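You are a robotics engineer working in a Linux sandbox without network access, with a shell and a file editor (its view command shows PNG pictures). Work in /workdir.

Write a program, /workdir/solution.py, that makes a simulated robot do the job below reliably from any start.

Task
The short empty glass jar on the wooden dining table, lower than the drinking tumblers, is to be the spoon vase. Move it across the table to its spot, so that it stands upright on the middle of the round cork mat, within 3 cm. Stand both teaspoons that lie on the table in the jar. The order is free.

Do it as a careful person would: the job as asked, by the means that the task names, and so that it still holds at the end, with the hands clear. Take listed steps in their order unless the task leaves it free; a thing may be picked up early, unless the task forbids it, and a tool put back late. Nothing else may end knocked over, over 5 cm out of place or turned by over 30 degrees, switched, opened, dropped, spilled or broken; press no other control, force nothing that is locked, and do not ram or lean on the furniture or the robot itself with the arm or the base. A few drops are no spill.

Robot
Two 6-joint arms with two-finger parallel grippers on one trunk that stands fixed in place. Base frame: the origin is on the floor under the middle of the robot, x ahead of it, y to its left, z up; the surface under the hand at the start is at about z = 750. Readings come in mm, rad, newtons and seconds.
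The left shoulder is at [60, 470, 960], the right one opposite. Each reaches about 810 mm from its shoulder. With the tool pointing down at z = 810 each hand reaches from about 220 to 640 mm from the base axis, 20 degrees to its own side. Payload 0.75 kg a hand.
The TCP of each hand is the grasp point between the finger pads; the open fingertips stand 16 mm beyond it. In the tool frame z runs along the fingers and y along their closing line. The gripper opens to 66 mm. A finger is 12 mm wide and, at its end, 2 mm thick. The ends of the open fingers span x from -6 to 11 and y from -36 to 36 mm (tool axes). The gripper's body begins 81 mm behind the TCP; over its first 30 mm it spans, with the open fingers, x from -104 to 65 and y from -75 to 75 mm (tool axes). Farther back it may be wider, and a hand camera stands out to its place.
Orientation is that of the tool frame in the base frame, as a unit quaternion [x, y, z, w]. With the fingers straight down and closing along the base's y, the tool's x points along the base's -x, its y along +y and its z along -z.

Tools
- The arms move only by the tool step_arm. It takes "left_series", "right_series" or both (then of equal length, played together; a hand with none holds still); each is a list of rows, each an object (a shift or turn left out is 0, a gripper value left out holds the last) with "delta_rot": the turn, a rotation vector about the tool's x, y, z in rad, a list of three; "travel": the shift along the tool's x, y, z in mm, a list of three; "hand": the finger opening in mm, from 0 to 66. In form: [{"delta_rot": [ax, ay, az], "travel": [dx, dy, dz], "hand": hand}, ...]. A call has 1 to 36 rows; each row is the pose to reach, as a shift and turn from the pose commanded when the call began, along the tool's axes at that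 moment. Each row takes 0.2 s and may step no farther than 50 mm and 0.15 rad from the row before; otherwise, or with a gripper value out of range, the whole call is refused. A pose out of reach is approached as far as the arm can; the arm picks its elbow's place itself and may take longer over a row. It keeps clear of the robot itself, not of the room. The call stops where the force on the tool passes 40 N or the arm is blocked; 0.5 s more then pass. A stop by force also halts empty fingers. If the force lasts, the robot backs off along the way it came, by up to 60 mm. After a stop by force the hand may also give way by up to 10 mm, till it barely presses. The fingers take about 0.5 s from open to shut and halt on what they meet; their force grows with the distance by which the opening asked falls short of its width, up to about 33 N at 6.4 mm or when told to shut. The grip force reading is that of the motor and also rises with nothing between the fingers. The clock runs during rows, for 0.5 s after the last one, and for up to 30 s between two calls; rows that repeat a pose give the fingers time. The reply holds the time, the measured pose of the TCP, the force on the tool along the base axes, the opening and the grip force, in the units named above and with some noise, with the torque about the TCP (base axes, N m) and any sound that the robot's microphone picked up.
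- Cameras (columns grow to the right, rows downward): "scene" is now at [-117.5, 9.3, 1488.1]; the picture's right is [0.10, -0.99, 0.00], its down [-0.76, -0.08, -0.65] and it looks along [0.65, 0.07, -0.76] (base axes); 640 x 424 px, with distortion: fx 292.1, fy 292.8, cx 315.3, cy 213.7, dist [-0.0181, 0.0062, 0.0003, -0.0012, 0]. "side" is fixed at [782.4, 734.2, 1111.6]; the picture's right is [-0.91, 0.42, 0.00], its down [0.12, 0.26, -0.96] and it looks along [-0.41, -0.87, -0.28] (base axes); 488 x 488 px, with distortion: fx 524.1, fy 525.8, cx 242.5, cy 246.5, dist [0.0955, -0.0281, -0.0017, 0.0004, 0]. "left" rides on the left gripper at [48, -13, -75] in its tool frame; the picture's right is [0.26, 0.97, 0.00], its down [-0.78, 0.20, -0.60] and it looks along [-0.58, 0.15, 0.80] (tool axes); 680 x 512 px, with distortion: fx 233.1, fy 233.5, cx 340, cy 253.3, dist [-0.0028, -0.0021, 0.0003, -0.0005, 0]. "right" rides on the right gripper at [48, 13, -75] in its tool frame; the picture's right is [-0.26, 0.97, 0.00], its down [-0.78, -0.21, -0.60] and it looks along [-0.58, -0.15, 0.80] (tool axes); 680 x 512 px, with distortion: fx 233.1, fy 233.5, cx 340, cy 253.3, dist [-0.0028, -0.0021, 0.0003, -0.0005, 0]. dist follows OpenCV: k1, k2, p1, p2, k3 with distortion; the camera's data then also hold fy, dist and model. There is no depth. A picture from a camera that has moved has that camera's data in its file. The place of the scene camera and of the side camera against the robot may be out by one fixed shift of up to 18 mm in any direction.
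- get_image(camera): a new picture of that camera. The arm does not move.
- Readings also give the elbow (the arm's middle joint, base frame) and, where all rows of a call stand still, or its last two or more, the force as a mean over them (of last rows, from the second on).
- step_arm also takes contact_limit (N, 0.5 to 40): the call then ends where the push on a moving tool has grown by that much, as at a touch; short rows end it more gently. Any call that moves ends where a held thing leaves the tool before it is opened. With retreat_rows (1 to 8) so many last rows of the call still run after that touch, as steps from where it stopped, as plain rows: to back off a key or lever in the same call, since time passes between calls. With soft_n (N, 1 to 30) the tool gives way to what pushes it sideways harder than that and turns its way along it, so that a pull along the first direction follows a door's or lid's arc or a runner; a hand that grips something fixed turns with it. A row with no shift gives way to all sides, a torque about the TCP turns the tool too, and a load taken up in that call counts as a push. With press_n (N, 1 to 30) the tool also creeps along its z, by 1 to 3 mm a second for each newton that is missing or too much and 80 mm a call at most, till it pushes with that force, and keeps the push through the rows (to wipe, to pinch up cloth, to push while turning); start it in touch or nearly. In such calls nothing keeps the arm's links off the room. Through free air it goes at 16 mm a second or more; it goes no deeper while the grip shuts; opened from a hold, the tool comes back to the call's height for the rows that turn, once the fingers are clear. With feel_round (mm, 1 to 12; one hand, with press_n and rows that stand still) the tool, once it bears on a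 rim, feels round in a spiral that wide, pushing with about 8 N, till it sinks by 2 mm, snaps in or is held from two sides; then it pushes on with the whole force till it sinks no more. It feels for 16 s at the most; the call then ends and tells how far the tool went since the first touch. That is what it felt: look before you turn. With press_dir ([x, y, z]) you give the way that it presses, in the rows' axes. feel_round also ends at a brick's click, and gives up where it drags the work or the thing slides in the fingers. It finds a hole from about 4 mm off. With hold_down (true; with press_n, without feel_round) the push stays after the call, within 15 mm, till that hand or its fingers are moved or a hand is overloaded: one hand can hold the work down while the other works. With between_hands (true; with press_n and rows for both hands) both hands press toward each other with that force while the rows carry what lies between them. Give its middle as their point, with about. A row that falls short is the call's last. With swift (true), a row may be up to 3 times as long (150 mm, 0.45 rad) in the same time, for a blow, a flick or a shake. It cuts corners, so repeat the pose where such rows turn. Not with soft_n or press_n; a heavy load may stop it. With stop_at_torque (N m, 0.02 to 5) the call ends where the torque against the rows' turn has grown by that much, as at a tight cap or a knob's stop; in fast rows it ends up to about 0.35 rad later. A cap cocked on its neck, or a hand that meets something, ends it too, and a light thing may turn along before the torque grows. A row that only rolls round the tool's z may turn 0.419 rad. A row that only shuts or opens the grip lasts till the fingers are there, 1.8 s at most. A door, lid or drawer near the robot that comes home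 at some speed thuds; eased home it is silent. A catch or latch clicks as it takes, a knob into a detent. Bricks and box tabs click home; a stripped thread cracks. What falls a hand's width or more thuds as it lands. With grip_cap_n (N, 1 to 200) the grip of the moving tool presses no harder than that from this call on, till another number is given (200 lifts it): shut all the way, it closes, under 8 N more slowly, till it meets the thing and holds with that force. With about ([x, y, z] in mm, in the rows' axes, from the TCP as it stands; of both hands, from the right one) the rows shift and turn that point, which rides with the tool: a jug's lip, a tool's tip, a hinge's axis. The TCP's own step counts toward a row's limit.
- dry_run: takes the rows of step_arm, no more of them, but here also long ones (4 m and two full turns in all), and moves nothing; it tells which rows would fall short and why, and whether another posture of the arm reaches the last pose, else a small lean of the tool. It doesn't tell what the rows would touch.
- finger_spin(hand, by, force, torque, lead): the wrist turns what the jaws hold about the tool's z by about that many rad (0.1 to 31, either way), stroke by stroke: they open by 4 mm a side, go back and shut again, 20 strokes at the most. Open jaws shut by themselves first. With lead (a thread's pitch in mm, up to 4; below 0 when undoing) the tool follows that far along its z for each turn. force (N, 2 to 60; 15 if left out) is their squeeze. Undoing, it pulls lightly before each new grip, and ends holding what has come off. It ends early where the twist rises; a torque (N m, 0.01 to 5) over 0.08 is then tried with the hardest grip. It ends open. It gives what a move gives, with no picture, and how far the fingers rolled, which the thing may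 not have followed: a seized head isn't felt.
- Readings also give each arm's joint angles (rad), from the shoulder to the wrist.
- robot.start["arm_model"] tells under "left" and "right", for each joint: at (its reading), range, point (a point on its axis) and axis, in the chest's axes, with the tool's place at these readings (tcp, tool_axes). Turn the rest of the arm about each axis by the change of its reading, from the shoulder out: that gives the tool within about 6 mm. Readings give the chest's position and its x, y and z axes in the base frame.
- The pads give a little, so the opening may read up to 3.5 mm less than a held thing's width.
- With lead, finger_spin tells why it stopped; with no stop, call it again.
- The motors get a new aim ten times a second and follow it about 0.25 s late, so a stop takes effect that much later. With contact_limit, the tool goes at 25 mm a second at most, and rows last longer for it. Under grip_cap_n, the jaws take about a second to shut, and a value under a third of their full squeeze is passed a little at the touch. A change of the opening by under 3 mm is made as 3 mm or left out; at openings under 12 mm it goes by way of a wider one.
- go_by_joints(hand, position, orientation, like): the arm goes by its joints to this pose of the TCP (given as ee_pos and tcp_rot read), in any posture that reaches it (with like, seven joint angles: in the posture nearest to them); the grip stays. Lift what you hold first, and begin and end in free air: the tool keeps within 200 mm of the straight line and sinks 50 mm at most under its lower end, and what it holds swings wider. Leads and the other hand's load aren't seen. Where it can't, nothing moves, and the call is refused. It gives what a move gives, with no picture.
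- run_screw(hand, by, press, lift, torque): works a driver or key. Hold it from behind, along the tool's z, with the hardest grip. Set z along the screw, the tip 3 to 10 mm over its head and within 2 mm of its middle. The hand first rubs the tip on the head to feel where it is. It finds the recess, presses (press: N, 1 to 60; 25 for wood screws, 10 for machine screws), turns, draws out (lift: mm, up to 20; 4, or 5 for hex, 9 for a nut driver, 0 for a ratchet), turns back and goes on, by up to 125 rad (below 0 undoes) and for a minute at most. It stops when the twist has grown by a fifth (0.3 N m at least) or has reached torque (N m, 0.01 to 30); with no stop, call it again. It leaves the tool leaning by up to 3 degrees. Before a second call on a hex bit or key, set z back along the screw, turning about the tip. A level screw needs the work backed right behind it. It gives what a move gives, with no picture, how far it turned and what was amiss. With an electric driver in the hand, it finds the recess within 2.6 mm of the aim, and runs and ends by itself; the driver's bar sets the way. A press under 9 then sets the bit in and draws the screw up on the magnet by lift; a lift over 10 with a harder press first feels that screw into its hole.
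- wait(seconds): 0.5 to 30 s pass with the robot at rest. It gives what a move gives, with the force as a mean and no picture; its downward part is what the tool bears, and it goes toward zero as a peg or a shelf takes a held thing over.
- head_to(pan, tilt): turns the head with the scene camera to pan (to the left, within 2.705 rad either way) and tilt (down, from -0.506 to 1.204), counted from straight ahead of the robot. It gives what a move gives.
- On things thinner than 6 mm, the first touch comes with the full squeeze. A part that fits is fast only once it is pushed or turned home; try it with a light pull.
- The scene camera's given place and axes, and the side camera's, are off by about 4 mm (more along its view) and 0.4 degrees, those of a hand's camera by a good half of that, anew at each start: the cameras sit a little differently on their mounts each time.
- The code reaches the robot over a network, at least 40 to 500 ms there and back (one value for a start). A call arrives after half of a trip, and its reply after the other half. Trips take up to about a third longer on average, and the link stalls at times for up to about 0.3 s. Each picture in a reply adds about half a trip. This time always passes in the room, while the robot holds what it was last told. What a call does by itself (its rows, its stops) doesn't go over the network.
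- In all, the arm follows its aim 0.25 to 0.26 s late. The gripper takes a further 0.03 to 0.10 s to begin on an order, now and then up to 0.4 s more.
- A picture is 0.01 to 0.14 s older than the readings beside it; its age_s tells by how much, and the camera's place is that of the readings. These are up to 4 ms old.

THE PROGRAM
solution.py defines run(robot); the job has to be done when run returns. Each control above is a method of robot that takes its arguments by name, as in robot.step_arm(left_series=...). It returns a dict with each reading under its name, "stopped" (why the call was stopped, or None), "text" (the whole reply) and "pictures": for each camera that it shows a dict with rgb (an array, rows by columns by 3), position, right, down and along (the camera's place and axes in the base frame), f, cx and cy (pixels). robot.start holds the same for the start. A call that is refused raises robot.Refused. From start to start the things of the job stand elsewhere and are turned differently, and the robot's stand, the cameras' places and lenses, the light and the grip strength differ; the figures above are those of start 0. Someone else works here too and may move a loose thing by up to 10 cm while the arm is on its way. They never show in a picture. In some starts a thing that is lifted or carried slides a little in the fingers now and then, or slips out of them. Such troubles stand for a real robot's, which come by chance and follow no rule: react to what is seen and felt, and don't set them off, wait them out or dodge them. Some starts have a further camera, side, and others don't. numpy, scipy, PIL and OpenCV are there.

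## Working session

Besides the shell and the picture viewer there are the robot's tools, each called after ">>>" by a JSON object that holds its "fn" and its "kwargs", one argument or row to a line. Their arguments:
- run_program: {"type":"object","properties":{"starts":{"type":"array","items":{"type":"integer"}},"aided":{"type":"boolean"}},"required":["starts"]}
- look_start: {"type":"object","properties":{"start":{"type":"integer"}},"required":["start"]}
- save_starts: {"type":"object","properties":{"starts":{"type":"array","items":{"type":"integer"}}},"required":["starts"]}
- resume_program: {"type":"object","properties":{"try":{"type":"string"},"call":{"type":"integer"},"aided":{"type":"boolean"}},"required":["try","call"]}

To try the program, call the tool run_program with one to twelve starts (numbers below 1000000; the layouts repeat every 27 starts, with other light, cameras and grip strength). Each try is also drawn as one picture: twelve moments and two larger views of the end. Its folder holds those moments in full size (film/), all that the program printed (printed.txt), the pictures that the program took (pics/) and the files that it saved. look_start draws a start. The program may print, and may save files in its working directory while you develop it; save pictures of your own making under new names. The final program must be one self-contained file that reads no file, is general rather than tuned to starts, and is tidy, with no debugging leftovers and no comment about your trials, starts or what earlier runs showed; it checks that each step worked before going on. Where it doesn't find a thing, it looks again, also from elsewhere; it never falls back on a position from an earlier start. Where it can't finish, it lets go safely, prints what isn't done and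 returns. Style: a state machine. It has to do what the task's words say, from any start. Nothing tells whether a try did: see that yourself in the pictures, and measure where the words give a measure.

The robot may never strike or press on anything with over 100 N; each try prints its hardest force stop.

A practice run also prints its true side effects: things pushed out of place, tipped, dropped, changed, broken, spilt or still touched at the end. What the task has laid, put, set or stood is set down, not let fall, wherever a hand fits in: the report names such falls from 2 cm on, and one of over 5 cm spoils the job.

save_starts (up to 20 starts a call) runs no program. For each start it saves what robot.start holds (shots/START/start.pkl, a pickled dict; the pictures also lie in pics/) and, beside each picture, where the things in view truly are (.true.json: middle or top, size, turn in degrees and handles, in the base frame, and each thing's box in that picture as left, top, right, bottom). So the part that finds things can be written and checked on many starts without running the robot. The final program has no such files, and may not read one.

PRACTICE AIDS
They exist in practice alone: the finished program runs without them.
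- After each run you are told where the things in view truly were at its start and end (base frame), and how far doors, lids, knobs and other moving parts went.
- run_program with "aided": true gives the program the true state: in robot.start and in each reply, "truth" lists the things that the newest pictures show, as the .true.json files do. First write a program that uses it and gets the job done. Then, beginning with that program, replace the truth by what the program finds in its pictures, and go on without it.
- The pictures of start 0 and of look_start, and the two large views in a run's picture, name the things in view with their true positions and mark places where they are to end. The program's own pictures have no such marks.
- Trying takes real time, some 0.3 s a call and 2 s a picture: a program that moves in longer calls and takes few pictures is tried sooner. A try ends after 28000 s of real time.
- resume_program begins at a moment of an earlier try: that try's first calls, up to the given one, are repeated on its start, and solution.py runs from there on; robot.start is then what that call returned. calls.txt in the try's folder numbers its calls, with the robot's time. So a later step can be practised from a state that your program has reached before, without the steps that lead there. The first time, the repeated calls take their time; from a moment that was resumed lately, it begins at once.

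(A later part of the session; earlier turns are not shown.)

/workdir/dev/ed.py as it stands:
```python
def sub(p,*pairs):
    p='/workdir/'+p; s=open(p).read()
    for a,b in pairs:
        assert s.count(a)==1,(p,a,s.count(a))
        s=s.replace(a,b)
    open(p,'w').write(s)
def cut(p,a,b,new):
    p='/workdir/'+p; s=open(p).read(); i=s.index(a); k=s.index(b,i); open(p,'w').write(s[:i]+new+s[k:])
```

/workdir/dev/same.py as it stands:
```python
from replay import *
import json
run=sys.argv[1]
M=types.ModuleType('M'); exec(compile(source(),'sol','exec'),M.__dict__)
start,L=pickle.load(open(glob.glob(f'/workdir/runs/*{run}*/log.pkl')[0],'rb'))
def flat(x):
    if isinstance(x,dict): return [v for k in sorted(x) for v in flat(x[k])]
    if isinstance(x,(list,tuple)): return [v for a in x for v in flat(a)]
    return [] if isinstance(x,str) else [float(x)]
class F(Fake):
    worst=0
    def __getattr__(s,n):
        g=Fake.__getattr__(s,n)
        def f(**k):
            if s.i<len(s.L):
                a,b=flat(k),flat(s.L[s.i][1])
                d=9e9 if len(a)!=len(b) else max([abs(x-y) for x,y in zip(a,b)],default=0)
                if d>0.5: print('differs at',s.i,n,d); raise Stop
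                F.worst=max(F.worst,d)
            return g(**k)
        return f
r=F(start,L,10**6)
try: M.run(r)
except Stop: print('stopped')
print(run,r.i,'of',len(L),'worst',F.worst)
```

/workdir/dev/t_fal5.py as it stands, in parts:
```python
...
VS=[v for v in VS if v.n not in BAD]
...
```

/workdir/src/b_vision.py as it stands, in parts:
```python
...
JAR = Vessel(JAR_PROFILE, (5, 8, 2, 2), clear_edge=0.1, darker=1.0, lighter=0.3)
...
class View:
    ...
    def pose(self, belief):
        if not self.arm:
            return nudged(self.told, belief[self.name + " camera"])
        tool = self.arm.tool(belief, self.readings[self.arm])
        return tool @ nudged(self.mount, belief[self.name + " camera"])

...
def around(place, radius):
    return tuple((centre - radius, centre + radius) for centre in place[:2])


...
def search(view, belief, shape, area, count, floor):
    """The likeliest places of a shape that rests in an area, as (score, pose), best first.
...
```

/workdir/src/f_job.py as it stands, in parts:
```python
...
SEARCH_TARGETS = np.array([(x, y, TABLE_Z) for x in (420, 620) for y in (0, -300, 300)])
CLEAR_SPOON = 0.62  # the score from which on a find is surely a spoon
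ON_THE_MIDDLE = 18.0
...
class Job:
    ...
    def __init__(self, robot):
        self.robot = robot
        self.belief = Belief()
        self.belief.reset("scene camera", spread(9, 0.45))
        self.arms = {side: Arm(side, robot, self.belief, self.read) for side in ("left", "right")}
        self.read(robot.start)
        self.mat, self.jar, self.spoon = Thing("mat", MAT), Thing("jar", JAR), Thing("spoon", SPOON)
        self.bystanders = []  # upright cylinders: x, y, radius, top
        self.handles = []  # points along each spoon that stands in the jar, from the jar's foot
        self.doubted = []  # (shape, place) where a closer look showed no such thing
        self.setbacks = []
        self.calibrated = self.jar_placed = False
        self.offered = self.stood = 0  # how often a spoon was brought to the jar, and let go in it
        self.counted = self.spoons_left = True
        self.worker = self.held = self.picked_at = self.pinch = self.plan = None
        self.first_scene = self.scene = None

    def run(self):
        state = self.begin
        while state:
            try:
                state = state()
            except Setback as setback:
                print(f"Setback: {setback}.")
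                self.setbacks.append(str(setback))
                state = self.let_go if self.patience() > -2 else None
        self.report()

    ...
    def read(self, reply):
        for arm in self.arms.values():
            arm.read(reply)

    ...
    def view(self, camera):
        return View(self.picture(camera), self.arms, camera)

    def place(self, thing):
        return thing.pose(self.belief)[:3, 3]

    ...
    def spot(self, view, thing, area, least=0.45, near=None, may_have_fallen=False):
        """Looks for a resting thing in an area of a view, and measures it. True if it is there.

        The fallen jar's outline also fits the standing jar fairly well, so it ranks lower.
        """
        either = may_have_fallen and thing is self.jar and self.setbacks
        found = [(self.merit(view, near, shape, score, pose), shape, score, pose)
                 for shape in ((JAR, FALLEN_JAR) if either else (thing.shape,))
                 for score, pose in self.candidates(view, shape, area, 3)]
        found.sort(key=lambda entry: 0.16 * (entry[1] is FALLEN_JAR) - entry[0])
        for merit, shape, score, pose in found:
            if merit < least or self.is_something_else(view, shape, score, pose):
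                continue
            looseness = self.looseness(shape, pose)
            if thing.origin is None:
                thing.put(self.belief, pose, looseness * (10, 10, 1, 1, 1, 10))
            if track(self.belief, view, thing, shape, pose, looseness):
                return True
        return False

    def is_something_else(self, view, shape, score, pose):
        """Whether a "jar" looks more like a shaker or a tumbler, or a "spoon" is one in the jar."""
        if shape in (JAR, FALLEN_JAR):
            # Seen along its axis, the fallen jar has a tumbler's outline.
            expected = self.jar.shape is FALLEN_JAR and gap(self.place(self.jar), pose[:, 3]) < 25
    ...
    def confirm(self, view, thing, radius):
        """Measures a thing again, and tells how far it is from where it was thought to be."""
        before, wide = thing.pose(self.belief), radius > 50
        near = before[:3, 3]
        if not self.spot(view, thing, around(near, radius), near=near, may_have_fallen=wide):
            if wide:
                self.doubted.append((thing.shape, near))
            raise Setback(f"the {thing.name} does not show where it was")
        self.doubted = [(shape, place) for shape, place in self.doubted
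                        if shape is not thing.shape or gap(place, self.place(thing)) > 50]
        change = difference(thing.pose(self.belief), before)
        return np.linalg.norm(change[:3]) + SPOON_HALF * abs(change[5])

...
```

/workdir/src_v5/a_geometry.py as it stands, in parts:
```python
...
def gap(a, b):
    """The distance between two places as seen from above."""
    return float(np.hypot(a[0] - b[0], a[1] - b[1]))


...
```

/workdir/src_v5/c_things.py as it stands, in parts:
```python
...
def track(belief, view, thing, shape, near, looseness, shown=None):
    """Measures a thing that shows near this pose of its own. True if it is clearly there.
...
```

```bash
cd /workdir && cat dev/t_fal5.py dev/fal_data.py dev/t_up.py; ls dev/fal | wc -l; ls dev/up | wc -l; grep -vE '^ *[0-9.]+ #[0-9]+     ' runs/024_start129/log.txt | head -40 | cut -c1-170
```

```text
from t_fal4 import *
import copy
BAD={'6_44_70','7_48_62','7_48_111','7_48_115','7_52_108','7_52_111','7_52_117'}
VS=[v for v in VS if v.n not in BAD]
L=lambda s:s[...,0]; C=lambda s:s[...,2]; P0=lambda x:np.maximum(x,0)
def mk(f,ce,counts=(3,7,3,3)):
    sh=S.FallenVessel(S.JAR_PROFILE,counts,ce); sh.contrast=f; return sh
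def fit(v,sh,p,reaches=(6,3,2)):
    b=S.Belief(); b.reset('cam',S.spread(2,.4)); b.reset('jar',S.LOOSE_LYING)
    rel=lambda s:S.invert(S.nudged(v.told,s['cam']))@S.nudged(p,s['jar'])
    m=S.Match(v,sh,rel(b),rel,{'cam','jar'},b,reaches); q=v.told@rel(m.belief)
    return m,q
def err(v,q):
    d=v.p[:3,:3].T@(q[:3,3]-v.p[:3,3]); return np.r_[d[:2],(S.heading(q[:,0])-S.heading(v.p[:,0])+np.pi)%(2*np.pi)/S.DEG-180]
if __name__=='__main__':
    VAR={'now':S.FALLEN_JAR,'dark.1':mk(lambda s:np.maximum(-L(s),.3*L(s)),.1),'dark.06':mk(lambda s:-L(s),.06),'-l+c':mk(lambda s:C(s)-L(s),.06),'d+c':mk(lambda s:P0(C(s))+P0(-L(s)),.06)}
    R=[]
    for v in VS:
        s,p=best(v,S.FALLEN_JAR,v.true,14,2,Y[v.key]+S.degrees(-4,4,2)); row=[]
        close=v.name!='scene' and np.linalg.norm(v.told[:3,3]-v.true)<170
        F=S.search(v,None,S.FALLEN_JAR,S.around(v.true,25 if close else 130),3,S.bare_table)
        e=err(v,F[0][1]); ok=np.all(np.abs(e)<(16,10,10))
        for sh in VAR.values():
            m,q=fit(v,sh,p); row.append((m.quality,*err(v,q)))
        R.append(row); v.layers={}
        print(f'{v.n:9}{v.name[0]} true {s.max():.2f} found {F[0][0]:.2f}{" " if ok else "!"}',*[f'| {r[0]:.2f} {r[1]:3.0f} {r[2]:3.0f} {r[3]:3.0f}' for r in row])
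    R=np.array(R)
    for i,k in enumerate(VAR): print(k,np.percentile(R[:,i,0],[0,10,25,50]),np.sqrt((R[:,i,1:]**2).mean(0)))
from replay import *
POS={'014_start42':((77,80,83,85,87),(570,-233)),'014_start43':((54,57,60,62,74,76),(429,-297)),'014_start44':((55,60,66,77),(557,-355)),'014_start50':((129,132),(328,-393)),
     '013_start37':((42,47),(382,-254)),'013_start34':((64,69,75),(536,-318))}
def views():
    for run,(ns,c) in POS.items():
        for n in ns:
            v=snap(f'{run}_{n}'); v.n=f'{run[-2:]}_{n}'; yield v,np.r_[c,784.]
if __name__=='__main__':
    ims=[]
    for v,c0 in views():
        q=S.carry(S.invert(v.told),c0); c=v.pixels(q); r=int(75*v.focal[0]/np.linalg.norm(q)*1.2)
        im=np.pad(v.rgb[...,::-1].astype(np.uint8),((300,300),(300,300),(0,0)))[int(c[1])+300-r:int(c[1])+300+r,int(c[0])+300-r:int(c[0])+300+r]
        im=cv2.resize(im,(260,260),interpolation=cv2.INTER_CUBIC); cv2.putText(im,f'{v.n} {v.name}',(4,14),0,.5,(0,255,255)); ims.append(im)
    sheet(ims,6)
from replay import *
def ups():
    for f in sorted(glob.glob('/workdir/dev/up/*.pkl')):
        for d in pickle.load(open(f,'rb')):
            v=S.View.__new__(S.View); v.__dict__.update(d); v.rgb=v.rgb.astype(np.float32); v.free=v.free.astype(np.float32); v.layers={}; v.arm=None; v.pose=lambda b=None,v=v:v.told; v.n=f[-15:-12]+'_'+v.n
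            yield v
def mk(f,ce=.1,counts=(5,8,2,2)):
    sh=S.Vessel(S.JAR_PROFILE,counts,ce); sh.contrast=f; return sh
L=lambda s:s[...,0]; G=lambda s:s[...,1]; C=lambda s:s[...,2]; P0=lambda x:np.maximum(x,0)
if __name__=='__main__':
    VAR=eval(sys.argv[1]); R=[]; N=[]
    for v in ups():
        row=[]
        for sh in VAR.values():
            F=S.search(v,None,sh,S.around(v.true,110),3,lambda x,y:np.full(np.shape(x),750+12.*(v.true[2]>800)))
            row.append((max([s for s,q in F if S.gap(q[:,3],v.true)<24],default=0),max([s for s,q in F if S.gap(q[:,3],v.true)>24],default=0)))
        R.append(row); N.append(v.n+' '+v.name)
    R=np.array(R); pickle.dump((N,R),open('/tmp/up_res.pkl','wb'))
    for name,m in (('scene',np.array(['scene' in n for n in N])),('hand',np.array(['scene' not in n for n in N]))):
        print(name,m.sum())
        for i,k in enumerate(VAR):
            r=R[m,i]; print(f'{k:14} true',np.percentile(r[:,0],[0,3,10,50]),'false',np.percentile(r[:,1],[50,90,97,100]),'margin',np.percentile(r[:,0]-r[:,1],[0,3,10,50]))
    for j in np.argsort(R[:,:,0].min(1))[:16]: print(N[j],R[j].ravel())
11
18
   0.0 #0 STATE begin
   3.4 #3 STATE survey
  13.0 #6   search scene mat 0.55@438,-66 0.40@466,-550 0.32@750,-328
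  13.0 #6   track scene mat True q0.80 v1.00  at [430.3 -64.5 756. ] err [-2.7  1.5  0. ] 
  13.0 #6 STATE calibrate
  13.0 #6   plan a place to look from left cost 1.5 [-55, 20] [55 31 61  0 68  0]
  20.8 #8   mount left q1.00 [ 1.6 -0.6  2.6] joints [0. 0. 0. 0. 0. 0.]
  20.8 #8   track left mat True q0.93 v1.00  at [425.2 -66.6 756. ] err [-7.8 -0.6 -0. ] 
  20.8 #8   plan a place to look from left cost 1.0 [-25, 40] [ 72  26  91 -46  40  74]
  25.5 #10   mount left q0.85 [ 1.5 -0.7  2.4] joints [-0.3 -0.2 -0.1  1.5  1.7  1.1]
  25.5 #10   track left mat True q0.97 v1.00  at [424.8 -69.7 756. ] err [-8.2 -3.7 -0. ] 
  25.5 #10   plan a place to look from left cost 1.1 [-85, 40] [ 41  26  91  42  40 -75]
  32.6 #12   mount left q0.95 [ 1.4 -0.8  2.4] joints [-0.4 -0.1  0.1  2.   1.3  2.3]
  32.6 #12   track left mat True q0.95 v1.00  at [425.1 -69.4 756. ] err [-7.9 -3.4  0. ] 
  39.7 #13   plan a place to look from right cost 0.5 [48, 10] [48 23 70  0 77  0]
  45.7 #15   mount right q1.00 [-3.6 -1.3  1.4] joints [0. 0. 0. 0. 0. 0.]
  45.7 #15   track right mat True q0.78 v1.00  at [427.  -68.4 756. ] err [-6.  -2.4 -0. ] 
  45.7 #15   plan a place to look from right cost 1.2 [78, 40] [ 27  11 117  49  38 -90]
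  51.0 #17   mount right q0.80 [-3.6 -1.5  1.3] joints [ 0.1 -0.6 -0.3  3.5  0.6  0.5]
  51.0 #17   track right mat True q0.93 v1.00  at [434.5 -60.9 756. ] err [ 1.5  5.1 -0. ] 
  51.0 #17   plan a place to look from right cost 1.3 [18, 40] [ 69  12 114 -57  40  87]
  59.1 #19   mount right q0.90 [-3.8 -1.5  1.4] joints [-1.2 -0.6  0.1  5.1 -1.3  0.9]
  59.1 #19   track right mat True q0.95 v1.00  at [433.7 -61.  755.9] err [ 0.7  5.  -0.1] 
  66.5 #20 STATE survey
  66.5 #21   search scene mat 0.56@436,-61 0.28@426,-69 0.28@426,-69
  66.5 #21   track scene mat True q0.80 v1.00  at [433.6 -61.1 755.9] err [ 0.6  4.9 -0.1] 
  66.5 #21   search scene jar 0.58@489,-417 0.50@623,-218 0.42@587,-206
  66.5 #21   track scene jar False q0.44 v1.00  at [ 489. -417.  794.] err [-4.  4.  0.] 
  66.5 #21   plan a place to look from right cost 0.7 [53, 20] [54 13 80 -5 68  0]
  73.7 #23   search right jar 0.31@257,38 0.29@256,-11 0.25@616,-220
  80.4 #24   plan a place to look from right cost 0.6 [25, 10] [ 27  -8 102  -5  77   0]
  84.2 #26   search right jar 0.59@492,-418 0.38@635,-214 0.32@257,-172
  84.2 #26   track right jar True q0.76 v1.00  at [ 492.7 -419.3  794. ] err [-0.3  1.7  0. ] 
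  88.8 #27   search scene shaker 0.76@617,-205 0.75@615,-265 0.50@594,-259
  88.8 #27   search scene tumbler 0.67@865,-361 0.57@842,-353 0.53@901,-383
  88.8 #27   bystanders [(617, -204, 24), (614, -265, 24), (864, -360, 35)] true [[623.0, -270.0], [623.0, -210.0]]
  88.8 #27 STATE approach_jar
  88.8 #27   plan the jar right cost 1.3 [24, 0, 22, 48] [  1  -6 118   7  48 -29]
  94.9 #30   search right jar 0.54@493,-415 0.23@433,-500 0.20@419,-462
  94.9 #30   track right jar True q0.91 v1.00  at [ 492.3 -416.4  794.1] err [-0.7  4.6  0.1] 
```

```bash
cd /workdir && cp -r src src_v6 && cat > /tmp/e1.py <<'E'
import sys; sys.path.insert(0,'dev')
from ed import sub
sub('src/f_job.py',
('''            if track(self.belief, view, thing, shape, pose, looseness):
                return True
        return False
''','''            if track(self.belief, view, thing, shape, pose, looseness):
                return True
            if shape is JAR and score > CLEAR_FIND:
                # Too faint to measure, but plainly there: from afar, unmoved is good enough.
                unmoved = thing.shape is JAR and gap(self.place(thing), pose[:, 3]) < 8
                return unmoved and not view.arm
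        return False
'''),
('CLEAR_SPOON = 0.62  # the score from which on a find is surely a spoon','CLEAR_FIND = 0.62  # the score from which on a find is surely the thing'))
s=open('src/f_job.py').read().replace('CLEAR_SPOON','CLEAR_FIND'); open('src/f_job.py','w').write(s)
E
python3 /tmp/e1.py && cat > /tmp/t.py <<'E'
import sys; sys.path.insert(0,'/workdir/dev')
from t_fal5 import *
o=[]
for v in VS:
    F=S.search(v,None,S.JAR,S.around(v.true,60),1,S.bare_table); G=S.search(v,None,S.FALLEN_JAR,S.around(v.true,40),1,S.bare_table); v.layers={}
    o.append((round(F[0][0],2),round(G[0][0],2),v.name,v.n))
print(len(o),sorted(o)[::-1][:12])
E
python3 /tmp/t.py; python3 dev/same.py 024_start125; python3 dev/same.py 024_start129
```

```text
56 [(0.56, 0.76, 'scene', '7_56_52'), (0.41, 0.57, 'scene', '7_52_103'), (0.37, 0.75, 'scene', '7_56_115'), (0.37, 0.67, 'scene', '6_50_53'), (0.35, 0.72, 'scene', '6_49_59'), (0.35, 0.65, 'right', '6_44_137'), (0.35, 0.64, 'scene', '7_51_57'), (0.34, 0.76, 'scene', '7_52_50'), (0.34, 0.35, 'scene', '7_53_72'), (0.33, 0.65, 'right', '7_56_59'), (0.33, 0.5, 'right', '7_56_121'), (0.32, 0.61, 'right', '7_51_60')]
Setback: the right arm stopped in row 10 (right hand): the held thing left the tool; the commanded pose is now the measured one.
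The jar is on the mat, and both teaspoons stand in it.
024_start125 204 of 253 worst 0
Setback: the right arm stopped in row 4 (right hand): the held thing left the tool; the commanded pose is now the measured one.
The jar is on the mat, and both teaspoons stand in it.
024_start129 163 of 163 worst 0
```

```bash
cd /workdir && cat > /tmp/e2.py <<'E'
import sys; sys.path.insert(0,'dev')
from ed import sub
sub('src/f_job.py',
('''        self.setbacks = []
''','''        self.setbacks = []
        self.shaken = False  # whether a setback came since a hand last saw the jar standing
'''),
('''                self.setbacks.append(str(setback))
''','''                self.setbacks.append(str(setback))
                self.shaken = True
'''),
('either = may_have_fallen and thing is self.jar and self.setbacks','either = may_have_fallen and thing is self.jar and self.shaken'),
('''                        if shape is not thing.shape or gap(place, self.place(thing)) > 50]
''','''                        if shape is not thing.shape or gap(place, self.place(thing)) > 50]
        self.shaken &= thing.shape is not JAR
'''))
E
python3 /tmp/e2.py && awk 'length>100' src/*.py; ls runs | grep -E '^024' | xargs -P2 -I{} sh -c 'python3 dev/same.py {} 2>&1 | tail -3 | cut -c1-150'
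```

```text
The jar is on the mat, and both teaspoons stand in it.
024_start119 160 of 160 worst 0
The jar is on the mat, and both teaspoons stand in it.
024_start120 124 of 124 worst 0
The jar is on the mat, and both teaspoons stand in it.
024_start121 126 of 126 worst 0
Setback: the spoon has moved.
The jar is on the mat. Both teaspoons were stood in it and none lies on the table, but only one handle can be made out.
024_start122 163 of 163 worst 0
The jar is on the mat, and both teaspoons stand in it.
024_start123 128 of 128 worst 0
Setback: the jar does not show where it was.
The jar is on the mat, and both teaspoons stand in it.
024_start124 139 of 139 worst 0
The jar is on the mat, and both teaspoons stand in it.
024_start126 126 of 126 worst 0
Setback: the right arm stopped in row 10 (right hand): the held thing left the tool; the commanded pose is now the measured one.
The jar is on the mat, and both teaspoons stand in it.
024_start125 204 of 253 worst 0
The jar is on the mat, and both teaspoons stand in it.
024_start127 135 of 135 worst 0
Setback: the jar does not show where it was.
The jar is on the mat. Both teaspoons were stood in it and none lies on the table, but only one handle can be made out.
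024_start128 165 of 165 worst 0
Setback: the right arm stopped in row 4 (right hand): the held thing left the tool; the commanded pose is now the measured one.
The jar is on the mat, and both teaspoons stand in it.
024_start129 163 of 163 worst 0
The jar is on the mat, and both teaspoons stand in it.
024_start130 129 of 129 worst 0
```

```bash
cd /workdir && grep -n "shaken\|CLEAR_FIND" src/f_job.py && python3 dev/build.py final && wc -l solution.py && python3 -c "import ast;ast.parse(open('solution.py').read())" && grep -nE "truth|open\(|pickle|dev wrapper" solution.py; sed -n 1,60p solution.py
```

```text
11:CLEAR_FIND = 0.62  # the score from which on a find is surely the thing
30:        self.shaken = False  # whether a setback came since a hand last saw the jar standing
45:                self.shaken = True
111:        if near is None or shape is SPOON and score < CLEAR_FIND:
122:        either = may_have_fallen and thing is self.jar and self.shaken
135:            if shape is JAR and score > CLEAR_FIND:
167:        self.shaken &= thing.shape is not JAR
558:            self.spoons_left = self.spot(self.scene, self.spoon, WORK_AREA, least=CLEAR_FIND)
560:            self.spoons_left = self.look_for(self.spoon, least=CLEAR_FIND)
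1696 solution.py
"""Stand the short glass jar on the cork mat, then stand both teaspoons in the jar.

Things are found by matching their known outlines to edges in the pictures. The same
matches feed a Kalman filter that learns how far each hand and camera truly is from its
readings. A state machine moves the things and looks at the result of every step.

Lengths are in mm and angles in rad. A pose is a 4 x 4 matrix in the base frame.
"""

import collections
import copy
import functools
import itertools

import cv2
import numpy as np
from scipy.spatial.transform import Rotation

TABLE_Z, NEAR_EDGE = 750.0, 250.0
MAT_RADIUS, MAT_HEIGHT = 74.6, 12.0
JAR_PROFILE = ((30.0, 0.0), (33.3, 4.5), (33.3, 59.0), (28.0, 73.0), (28.0, 88.0))  # radius, z
JAR_RADIUS, JAR_HEIGHT, JAR_FLOOR, JAR_MOUTH = 34.0, 88.0, 5.0, 25.0
SPOON_HALF = 72.0  # a spoon's x runs from its handle's end at -72 to its bowl's tip at 72
WORK_AREA = ((230.0, 830.0), (-620.0, 460.0))
DEG = np.pi / 180
UP = np.array([0.0, 0.0, 1.0])


# ----------------------------------------------------------------------------- geometry

def about_y(angle):
    c, s = np.cos(angle), np.sin(angle)
    return np.array([[c, 0, s], [0, 1, 0], [-s, 0, c]])


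def about_z(angle):
    c, s = np.cos(angle), np.sin(angle)
    return np.array([[c, -s, 0], [s, c, 0], [0, 0, 1]])


def rotation(vector):
    return cv2.Rodrigues(np.array(vector, float))[0]


def rotation_vector(matrix):
    return Rotation.from_matrix(matrix).as_rotvec()


def make_pose(position=(0, 0, 0), axes=None):
    pose = np.eye(4)
    pose[:3, 3] = position
    if axes is not None:
        pose[:3, :3] = axes
    return pose


def invert(pose):
    return make_pose(-pose[:3, 3] @ pose[:3, :3], pose[:3, :3].T)
```

>>> {"fn": "run_program", "kwargs": {
  "starts": [131,132,133,134,135,136,137,138,139,140,141,142],
  "aided": false
}}

```text
start 131: the program ran to its end; ended at 347 s after 153 calls; force stops 0; side effects: none; picture: runs/025_start131/film.png
truly, at the start (base frame, mm): empty jelly jar middle [427.0, -406.0, 794.0], turned -136.0 degrees; cork trivet middle [399.0, -77.0, 756.0], turned 98.0 degrees; teaspoon middle [542.0, 156.0, 753.0], turned 15.0 degrees; teaspoon middle [443.0, -264.0, 753.0], turned -166.0 degrees; napkin middle [360.0, -550.0, 752.0], its own corners [[436.0, -627.0, 751.0], [437.0, -620.0, 752.0], [431.0, -622.0, 753.0], [430.0, -623.0, 754.0]], 26% lying open; fork middle [500.0, -530.0, 752.0], turned 90.0 degrees; salt shaker middle [600.0, -321.0, 792.0], turned 90.0 degrees; pepper shaker middle [600.0, -261.0, 792.0], turned 90.0 degrees; supper plate middle [650.0, -530.0, 761.0], turned 90.0 degrees
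truly, at the end (base frame, mm): empty jelly jar middle [399.0, -76.0, 806.0], turned -129.0 degrees; cork trivet middle [399.0, -77.0, 756.0], turned 98.0 degrees; teaspoon middle [402.0, -85.0, 830.0], turned 149.0 degrees; teaspoon middle [406.0, -70.0, 829.0], turned -111.0 degrees; napkin middle [360.0, -550.0, 752.0], its own corners [[436.0, -627.0, 751.0], [437.0, -620.0, 752.0], [431.0, -622.0, 753.0], [430.0, -623.0, 754.0]], 26% lying open; fork middle [500.0, -530.0, 752.0], turned 90.0 degrees
Setback: the left arm stopped in row 6 (left hand): the held thing left the tool; the commanded pose is now the measured one.
The jar is on the mat, and both teaspoons stand in it.

start 132: the program ran to its end; ended at 265 s after 127 calls; force stops 0; side effects: none; picture: runs/025_start132/film.png
truly, at the start (base frame, mm): empty jelly jar middle [543.0, -310.0, 794.0], turned 72.0 degrees; cork trivet middle [457.0, -52.0, 756.0], turned -43.0 degrees; teaspoon middle [514.0, 150.0, 753.0], turned 81.0 degrees; window stand middle [3260.0, 2550.0, 390.0], turned 0.0 degrees; teaspoon middle [389.0, -269.0, 753.0], turned -120.0 degrees
truly, at the end (base frame, mm): empty jelly jar middle [457.0, -50.0, 806.0], turned 99.0 degrees; cork trivet middle [457.0, -52.0, 756.0], turned -43.0 degrees; teaspoon middle [470.0, -50.0, 831.0], turned 136.0 degrees; teaspoon middle [463.0, -44.0, 829.0], turned -157.0 degrees; napkin middle [410.0, -500.0, 752.0], its own corners [[486.0, -577.0, 751.0], [487.0, -570.0, 752.0], [481.0, -572.0, 753.0], [480.0, -573.0, 754.0]], 26% lying open; fork middle [550.0, -480.0, 752.0], turned 90.0 degrees
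The jar is on the mat, and both teaspoons stand in it.

start 133: the program ran to its end; ended at 364 s after 148 calls; force stops 0; side effects: none; picture: runs/025_start133/film.png
truly, at the start (base frame, mm): empty jelly jar middle [441.0, -328.0, 794.0], turned -97.0 degrees; cork trivet middle [448.0, -50.0, 756.0], turned -150.0 degrees; teaspoon middle [471.0, 156.0, 753.0], turned 29.0 degrees; teaspoon middle [370.0, -208.0, 753.0], turned 171.0 degrees; pepper shaker middle [532.0, -260.0, 792.0], turned 90.0 degrees; salt shaker middle [532.0, -320.0, 792.0], turned 90.0 degrees
truly, at the end (base frame, mm): empty jelly jar middle [449.0, -48.0, 806.0], turned -100.0 degrees; cork trivet middle [448.0, -50.0, 756.0], turned -150.0 degrees; teaspoon middle [453.0, -56.0, 829.0], turned 93.0 degrees; window stand middle [3260.0, 2450.0, 390.0], turned 0.0 degrees; teaspoon middle [455.0, -41.0, 830.0], turned -170.0 degrees; napkin middle [410.0, -600.0, 752.0], its own corners [[486.0, -677.0, 751.0], [487.0, -670.0, 752.0], [481.0, -672.0, 753.0], [480.0, -673.0, 754.0]], 26% lying open; fork middle [550.0, -580.0, 752.0], turned 90.0 degrees
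Setback: the spoon has moved.
The jar is on the mat, and both teaspoons stand in it.

start 134: the program ran to its end; ended at 283 s after 132 calls; force stops 0; side effects: none; picture: runs/025_start134/film.png
truly, at the start (base frame, mm): empty jelly jar middle [506.0, -199.0, 794.0], turned 8.0 degrees; cork trivet middle [376.0, -52.0, 756.0], turned 81.0 degrees; teaspoon middle [511.0, 202.0, 753.0], turned -132.0 degrees; teaspoon middle [387.0, -229.0, 753.0], turned -101.0 degrees; pepper shaker middle [581.0, -210.0, 792.0], turned 90.0 degrees; salt shaker middle [581.0, -270.0, 792.0], turned 90.0 degrees; napkin middle [410.0, -550.0, 752.0], its own corners [[486.0, -627.0, 751.0], [487.0, -620.0, 752.0], [481.0, -622.0, 753.0], [480.0, -623.0, 754.0]], 26% lying open
truly, at the end (base frame, mm): empty jelly jar middle [376.0, -50.0, 806.0], turned 45.0 degrees; cork trivet middle [376.0, -52.0, 756.0], turned 81.0 degrees; teaspoon middle [379.0, -58.0, 830.0], turned 142.0 degrees; teaspoon middle [385.0, -45.0, 829.0], turned -123.0 degrees; napkin middle [410.0, -550.0, 752.0], its own corners [[486.0, -627.0, 751.0], [487.0, -620.0, 752.0], [481.0, -622.0, 753.0], [480.0, -623.0, 754.0]], 26% lying open; fork middle [550.0, -530.0, 752.0], turned 90.0 degrees
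The jar is on the mat, and both teaspoons stand in it.

start 135: the program ran to its end; ended at 435 s after 216 calls; force stops 0; side effects: none; picture: runs/025_start135/film.png
truly, at the start (base frame, mm): empty jelly jar middle [579.0, -223.0, 794.0], turned 29.0 degrees; cork trivet middle [616.0, -47.0, 756.0], turned 16.0 degrees; teaspoon middle [595.0, 241.0, 753.0], turned 110.0 degrees; window stand middle [3210.0, 2500.0, 390.0], turned 0.0 degrees; teaspoon middle [452.0, -275.0, 753.0], turned -54.0 degrees
truly, at the end (base frame, mm): empty jelly jar middle [616.0, -45.0, 806.0], turned 11.0 degrees; cork trivet middle [616.0, -47.0, 756.0], turned 16.0 degrees; teaspoon middle [619.0, -47.0, 831.0], turned 125.0 degrees; teaspoon middle [626.0, -49.0, 829.0], turned -171.0 degrees; napkin middle [360.0, -550.0, 752.0], its own corners [[436.0, -627.0, 751.0], [437.0, -620.0, 752.0], [431.0, -622.0, 753.0], [430.0, -623.0, 754.0]], 26% lying open; fork middle [500.0, -530.0, 752.0], turned 90.0 degrees
Setback: the spoon does not come over the jar's mouth.
The jar is on the mat. Both teaspoons were stood in it and none lies on the table, but only one handle can be made out.

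start 136: the program ran to its end; ended at 303 s after 146 calls; force stops 0; side effects: none; picture: runs/025_start136/film.png
truly, at the start (base frame, mm): empty jelly jar middle [661.0, -281.0, 794.0], turned -63.0 degrees; cork trivet middle [598.0, -49.0, 756.0], turned -17.0 degrees; teaspoon middle [607.0, 147.0, 753.0], turned -89.0 degrees; window stand middle [3309.0, 2501.0, 390.0], turned 0.0 degrees; teaspoon middle [464.0, -160.0, 753.0], turned 88.0 degrees
truly, at the end (base frame, mm): empty jelly jar middle [600.0, -50.0, 806.0], turned -72.0 degrees; cork trivet middle [598.0, -49.0, 756.0], turned -17.0 degrees; teaspoon middle [601.0, -58.0, 830.0], turned 134.0 degrees; window stand middle [3309.0, 2501.0, 390.0], turned 0.0 degrees; teaspoon middle [609.0, -45.0, 829.0], turned -125.0 degrees; napkin middle [460.0, -550.0, 752.0], its own corners [[536.0, -627.0, 751.0], [537.0, -620.0, 752.0], [532.0, -622.0, 753.0], [530.0, -623.0, 754.0]], 26% lying open
Setback: the left arm stopped in row 6 (left hand): the held thing left the tool; the commanded pose is now the measured one.
The jar is on the mat, and both teaspoons stand in it.

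start 137: the program ran to its end; ended at 328 s after 145 calls; force stops 0; side effects: none; picture: runs/025_start137/film.png
truly, at the start (base frame, mm): empty jelly jar middle [468.0, -442.0, 794.0], turned -74.0 degrees; cork trivet middle [436.0, -15.0, 756.0], turned 168.0 degrees; teaspoon middle [407.0, 240.0, 753.0], turned -32.0 degrees; teaspoon middle [386.0, -208.0, 753.0], turned 157.0 degrees; salt shaker middle [518.0, -320.0, 792.0], turned 90.0 degrees; pepper shaker middle [518.0, -260.0, 792.0], turned 90.0 degrees; napkin middle [410.0, -600.0, 752.0], its own corners [[486.0, -677.0, 751.0], [487.0, -670.0, 752.0], [481.0, -672.0, 753.0], [480.0, -673.0, 754.0]], 26% lying open; fork middle [550.0, -580.0, 752.0], turned 90.0 degrees
truly, at the end (base frame, mm): empty jelly jar middle [438.0, -15.0, 806.0], turned -60.0 degrees; cork trivet middle [436.0, -15.0, 756.0], turned 168.0 degrees; teaspoon middle [440.0, -23.0, 830.0], turned 139.0 degrees; window stand middle [3260.0, 2450.0, 390.0], turned 0.0 degrees; teaspoon middle [446.0, -10.0, 830.0], turned -124.0 degrees; napkin middle [410.0, -600.0, 752.0], its own corners [[486.0, -677.0, 751.0], [487.0, -670.0, 752.0], [481.0, -672.0, 753.0], [480.0, -673.0, 754.0]], 26% lying open; fork middle [550.0, -580.0, 752.0], turned 90.0 degrees
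Setback: the jar does not show where it was.
The jar is on the mat, and both teaspoons stand in it.

start 138: the program ran to its end; ended at 311 s after 129 calls; force stops 0; side effects: none; picture: runs/025_start138/film.png
truly, at the start (base frame, mm): empty jelly jar middle [375.0, -340.0, 794.0], turned 89.0 degrees; cork trivet middle [415.0, -65.0, 756.0], turned 106.0 degrees; teaspoon middle [364.0, 140.0, 753.0], turned -35.0 degrees; teaspoon middle [367.0, -190.0, 753.0], turned 180.0 degrees; salt shaker middle [567.0, -270.0, 792.0], turned 90.0 degrees; pepper shaker middle [567.0, -210.0, 792.0], turned 90.0 degrees; napkin middle [410.0, -550.0, 752.0], its own corners [[486.0, -627.0, 751.0], [487.0, -620.0, 752.0], [481.0, -622.0, 753.0], [480.0, -623.0, 754.0]], 26% lying open; fork middle [550.0, -530.0, 752.0], turned 90.0 degrees
truly, at the end (base frame, mm): empty jelly jar middle [417.0, -63.0, 806.0], turned 81.0 degrees; cork trivet middle [415.0, -65.0, 756.0], turned 106.0 degrees; teaspoon middle [430.0, -63.0, 831.0], turned 140.0 degrees; teaspoon middle [423.0, -56.0, 829.0], turned -146.0 degrees; napkin middle [410.0, -550.0, 752.0], its own corners [[486.0, -627.0, 751.0], [487.0, -620.0, 752.0], [481.0, -622.0, 753.0], [480.0, -623.0, 754.0]], 26% lying open; fork middle [550.0, -530.0, 752.0], turned 90.0 degrees
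The jar is on the mat, and both teaspoons stand in it.

start 139: the program ran to its end; ended at 291 s after 143 calls; force stops 0; side effects: none; picture: runs/025_start139/film.png
truly, at the start (base frame, mm): empty jelly jar middle [450.0, -380.0, 794.0], turned -89.0 degrees; cork trivet middle [476.0, -96.0, 756.0], turned 155.0 degrees; teaspoon middle [430.0, 165.0, 753.0], turned 56.0 degrees; teaspoon middle [390.0, -240.0, 753.0], turned 180.0 degrees; salt shaker middle [590.0, -320.0, 792.0], turned 90.0 degrees; pepper shaker middle [590.0, -260.0, 792.0], turned 90.0 degrees; napkin middle [460.0, -600.0, 752.0], its own corners [[536.0, -677.0, 751.0], [537.0, -670.0, 752.0], [531.0, -672.0, 753.0], [530.0, -673.0, 754.0]], 26% lying open
truly, at the end (base frame, mm): empty jelly jar middle [477.0, -94.0, 806.0], turned -90.0 degrees; cork trivet middle [476.0, -96.0, 756.0], turned 155.0 degrees; teaspoon middle [478.0, -103.0, 830.0], turned 136.0 degrees; teaspoon middle [485.0, -89.0, 829.0], turned -123.0 degrees; napkin middle [460.0, -600.0, 752.0], its own corners [[536.0, -677.0, 751.0], [537.0, -670.0, 752.0], [531.0, -672.0, 753.0], [530.0, -673.0, 754.0]], 26% lying open; fork middle [600.0, -580.0, 752.0], turned 90.0 degrees
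Setback: the spoon has moved.
The jar is on the mat, and both teaspoons stand in it.

start 140: the program ran to its end; ended at 497 s after 275 calls; force stops 0; side effects: none; picture: runs/025_start140/film.png
truly, at the start (base frame, mm): empty jelly jar middle [651.0, -299.0, 794.0], turned -141.0 degrees; cork trivet middle [485.0, 5.0, 756.0], turned -109.0 degrees; teaspoon middle [531.0, 247.0, 753.0], turned -161.0 degrees; window stand middle [3210.0, 2500.0, 390.0], turned 0.0 degrees; teaspoon middle [449.0, -218.0, 753.0], turned 116.0 degrees
truly, at the end (base frame, mm): empty jelly jar middle [486.0, 5.0, 806.0], turned -107.0 degrees; cork trivet middle [485.0, 5.0, 756.0], turned -109.0 degrees; teaspoon middle [492.0, -2.0, 830.0], turned 172.0 degrees; window stand middle [3210.0, 2500.0, 390.0], turned 0.0 degrees; teaspoon middle [491.0, 13.0, 829.0], turned -91.0 degrees; napkin middle [360.0, -550.0, 752.0], its own corners [[436.0, -627.0, 751.0], [437.0, -620.0, 752.0], [431.0, -622.0, 753.0], [430.0, -623.0, 754.0]], 26% lying open; fork middle [500.0, -530.0, 752.0], turned 90.0 degrees
Setback: the right arm stopped in row 4 (right hand): the held thing left the tool; the commanded pose is now the measured one.
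Setback: the right arm stopped in row 5 (right hand): the held thing left the tool; the commanded pose is now the measured one.
Setback: the right arm stopped in row 5 (right hand): the held thing left the tool; the commanded pose is now the measured one.
Setback: the fingers do not get round the jar's neck.
Setback: the jar does not show where it was.
Setback: the right arm stopped in row 5 (right hand): the held thing left the tool; the commanded pose is now the measured one.
Setback: the jar does not show where it was.
The jar is on the mat, and both teaspoons stand in it.

start 141: the program ran to its end; ended at 273 s after 136 calls; force stops 0; side effects: none; picture: runs/025_start141/film.png
truly, at the start (base frame, mm): empty jelly jar middle [388.0, -371.0, 794.0], turned 97.0 degrees; cork trivet middle [409.0, -119.0, 756.0], turned 83.0 degrees; teaspoon middle [489.0, 21.0, 753.0], turned -10.0 degrees; teaspoon middle [427.0, -281.0, 753.0], turned -19.0 degrees; napkin middle [360.0, -600.0, 752.0], its own corners [[436.0, -677.0, 751.0], [437.0, -670.0, 752.0], [431.0, -672.0, 753.0], [430.0, -673.0, 754.0]], 26% lying open; fork middle [500.0, -580.0, 752.0], turned 90.0 degrees; salt shaker middle [600.0, -352.0, 792.0], turned 90.0 degrees
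truly, at the end (base frame, mm): empty jelly jar middle [411.0, -118.0, 806.0], turned 96.0 degrees; cork trivet middle [409.0, -119.0, 756.0], turned 83.0 degrees; teaspoon middle [418.0, -126.0, 830.0], turned 95.0 degrees; teaspoon middle [417.0, -117.0, 830.0], turned 172.0 degrees; napkin middle [360.0, -600.0, 752.0], its own corners [[436.0, -677.0, 751.0], [437.0, -670.0, 752.0], [431.0, -672.0, 753.0], [430.0, -673.0, 754.0]], 26% lying open; fork middle [500.0, -580.0, 752.0], turned 90.0 degrees
The jar is on the mat, and both teaspoons stand in it.

start 142: the program ran to its end; ended at 289 s after 124 calls; force stops 0; side effects: none; picture: runs/025_start142/film.png
truly, at the start (base frame, mm): empty jelly jar middle [566.0, -284.0, 794.0], turned -95.0 degrees; cork trivet middle [483.0, 113.0, 756.0], turned 101.0 degrees; teaspoon middle [467.0, 323.0, 753.0], turned -92.0 degrees; teaspoon middle [471.0, -163.0, 753.0], turned -17.0 degrees; salt shaker middle [613.0, -170.0, 792.0], turned 90.0 degrees; pepper shaker middle [613.0, -110.0, 792.0], turned 90.0 degrees
truly, at the end (base frame, mm): empty jelly jar middle [485.0, 111.0, 806.0], turned -105.0 degrees; cork trivet middle [483.0, 113.0, 756.0], turned 101.0 degrees; teaspoon middle [493.0, 107.0, 829.0], turned 132.0 degrees; teaspoon middle [484.0, 120.0, 830.0], turned -128.0 degrees; napkin middle [510.0, -450.0, 752.0], its own corners [[586.0, -527.0, 751.0], [587.0, -520.0, 752.0], [581.0, -522.0, 753.0], [580.0, -523.0, 754.0]], 26% lying open
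The jar is on the mat, and both teaspoons stand in it.
```

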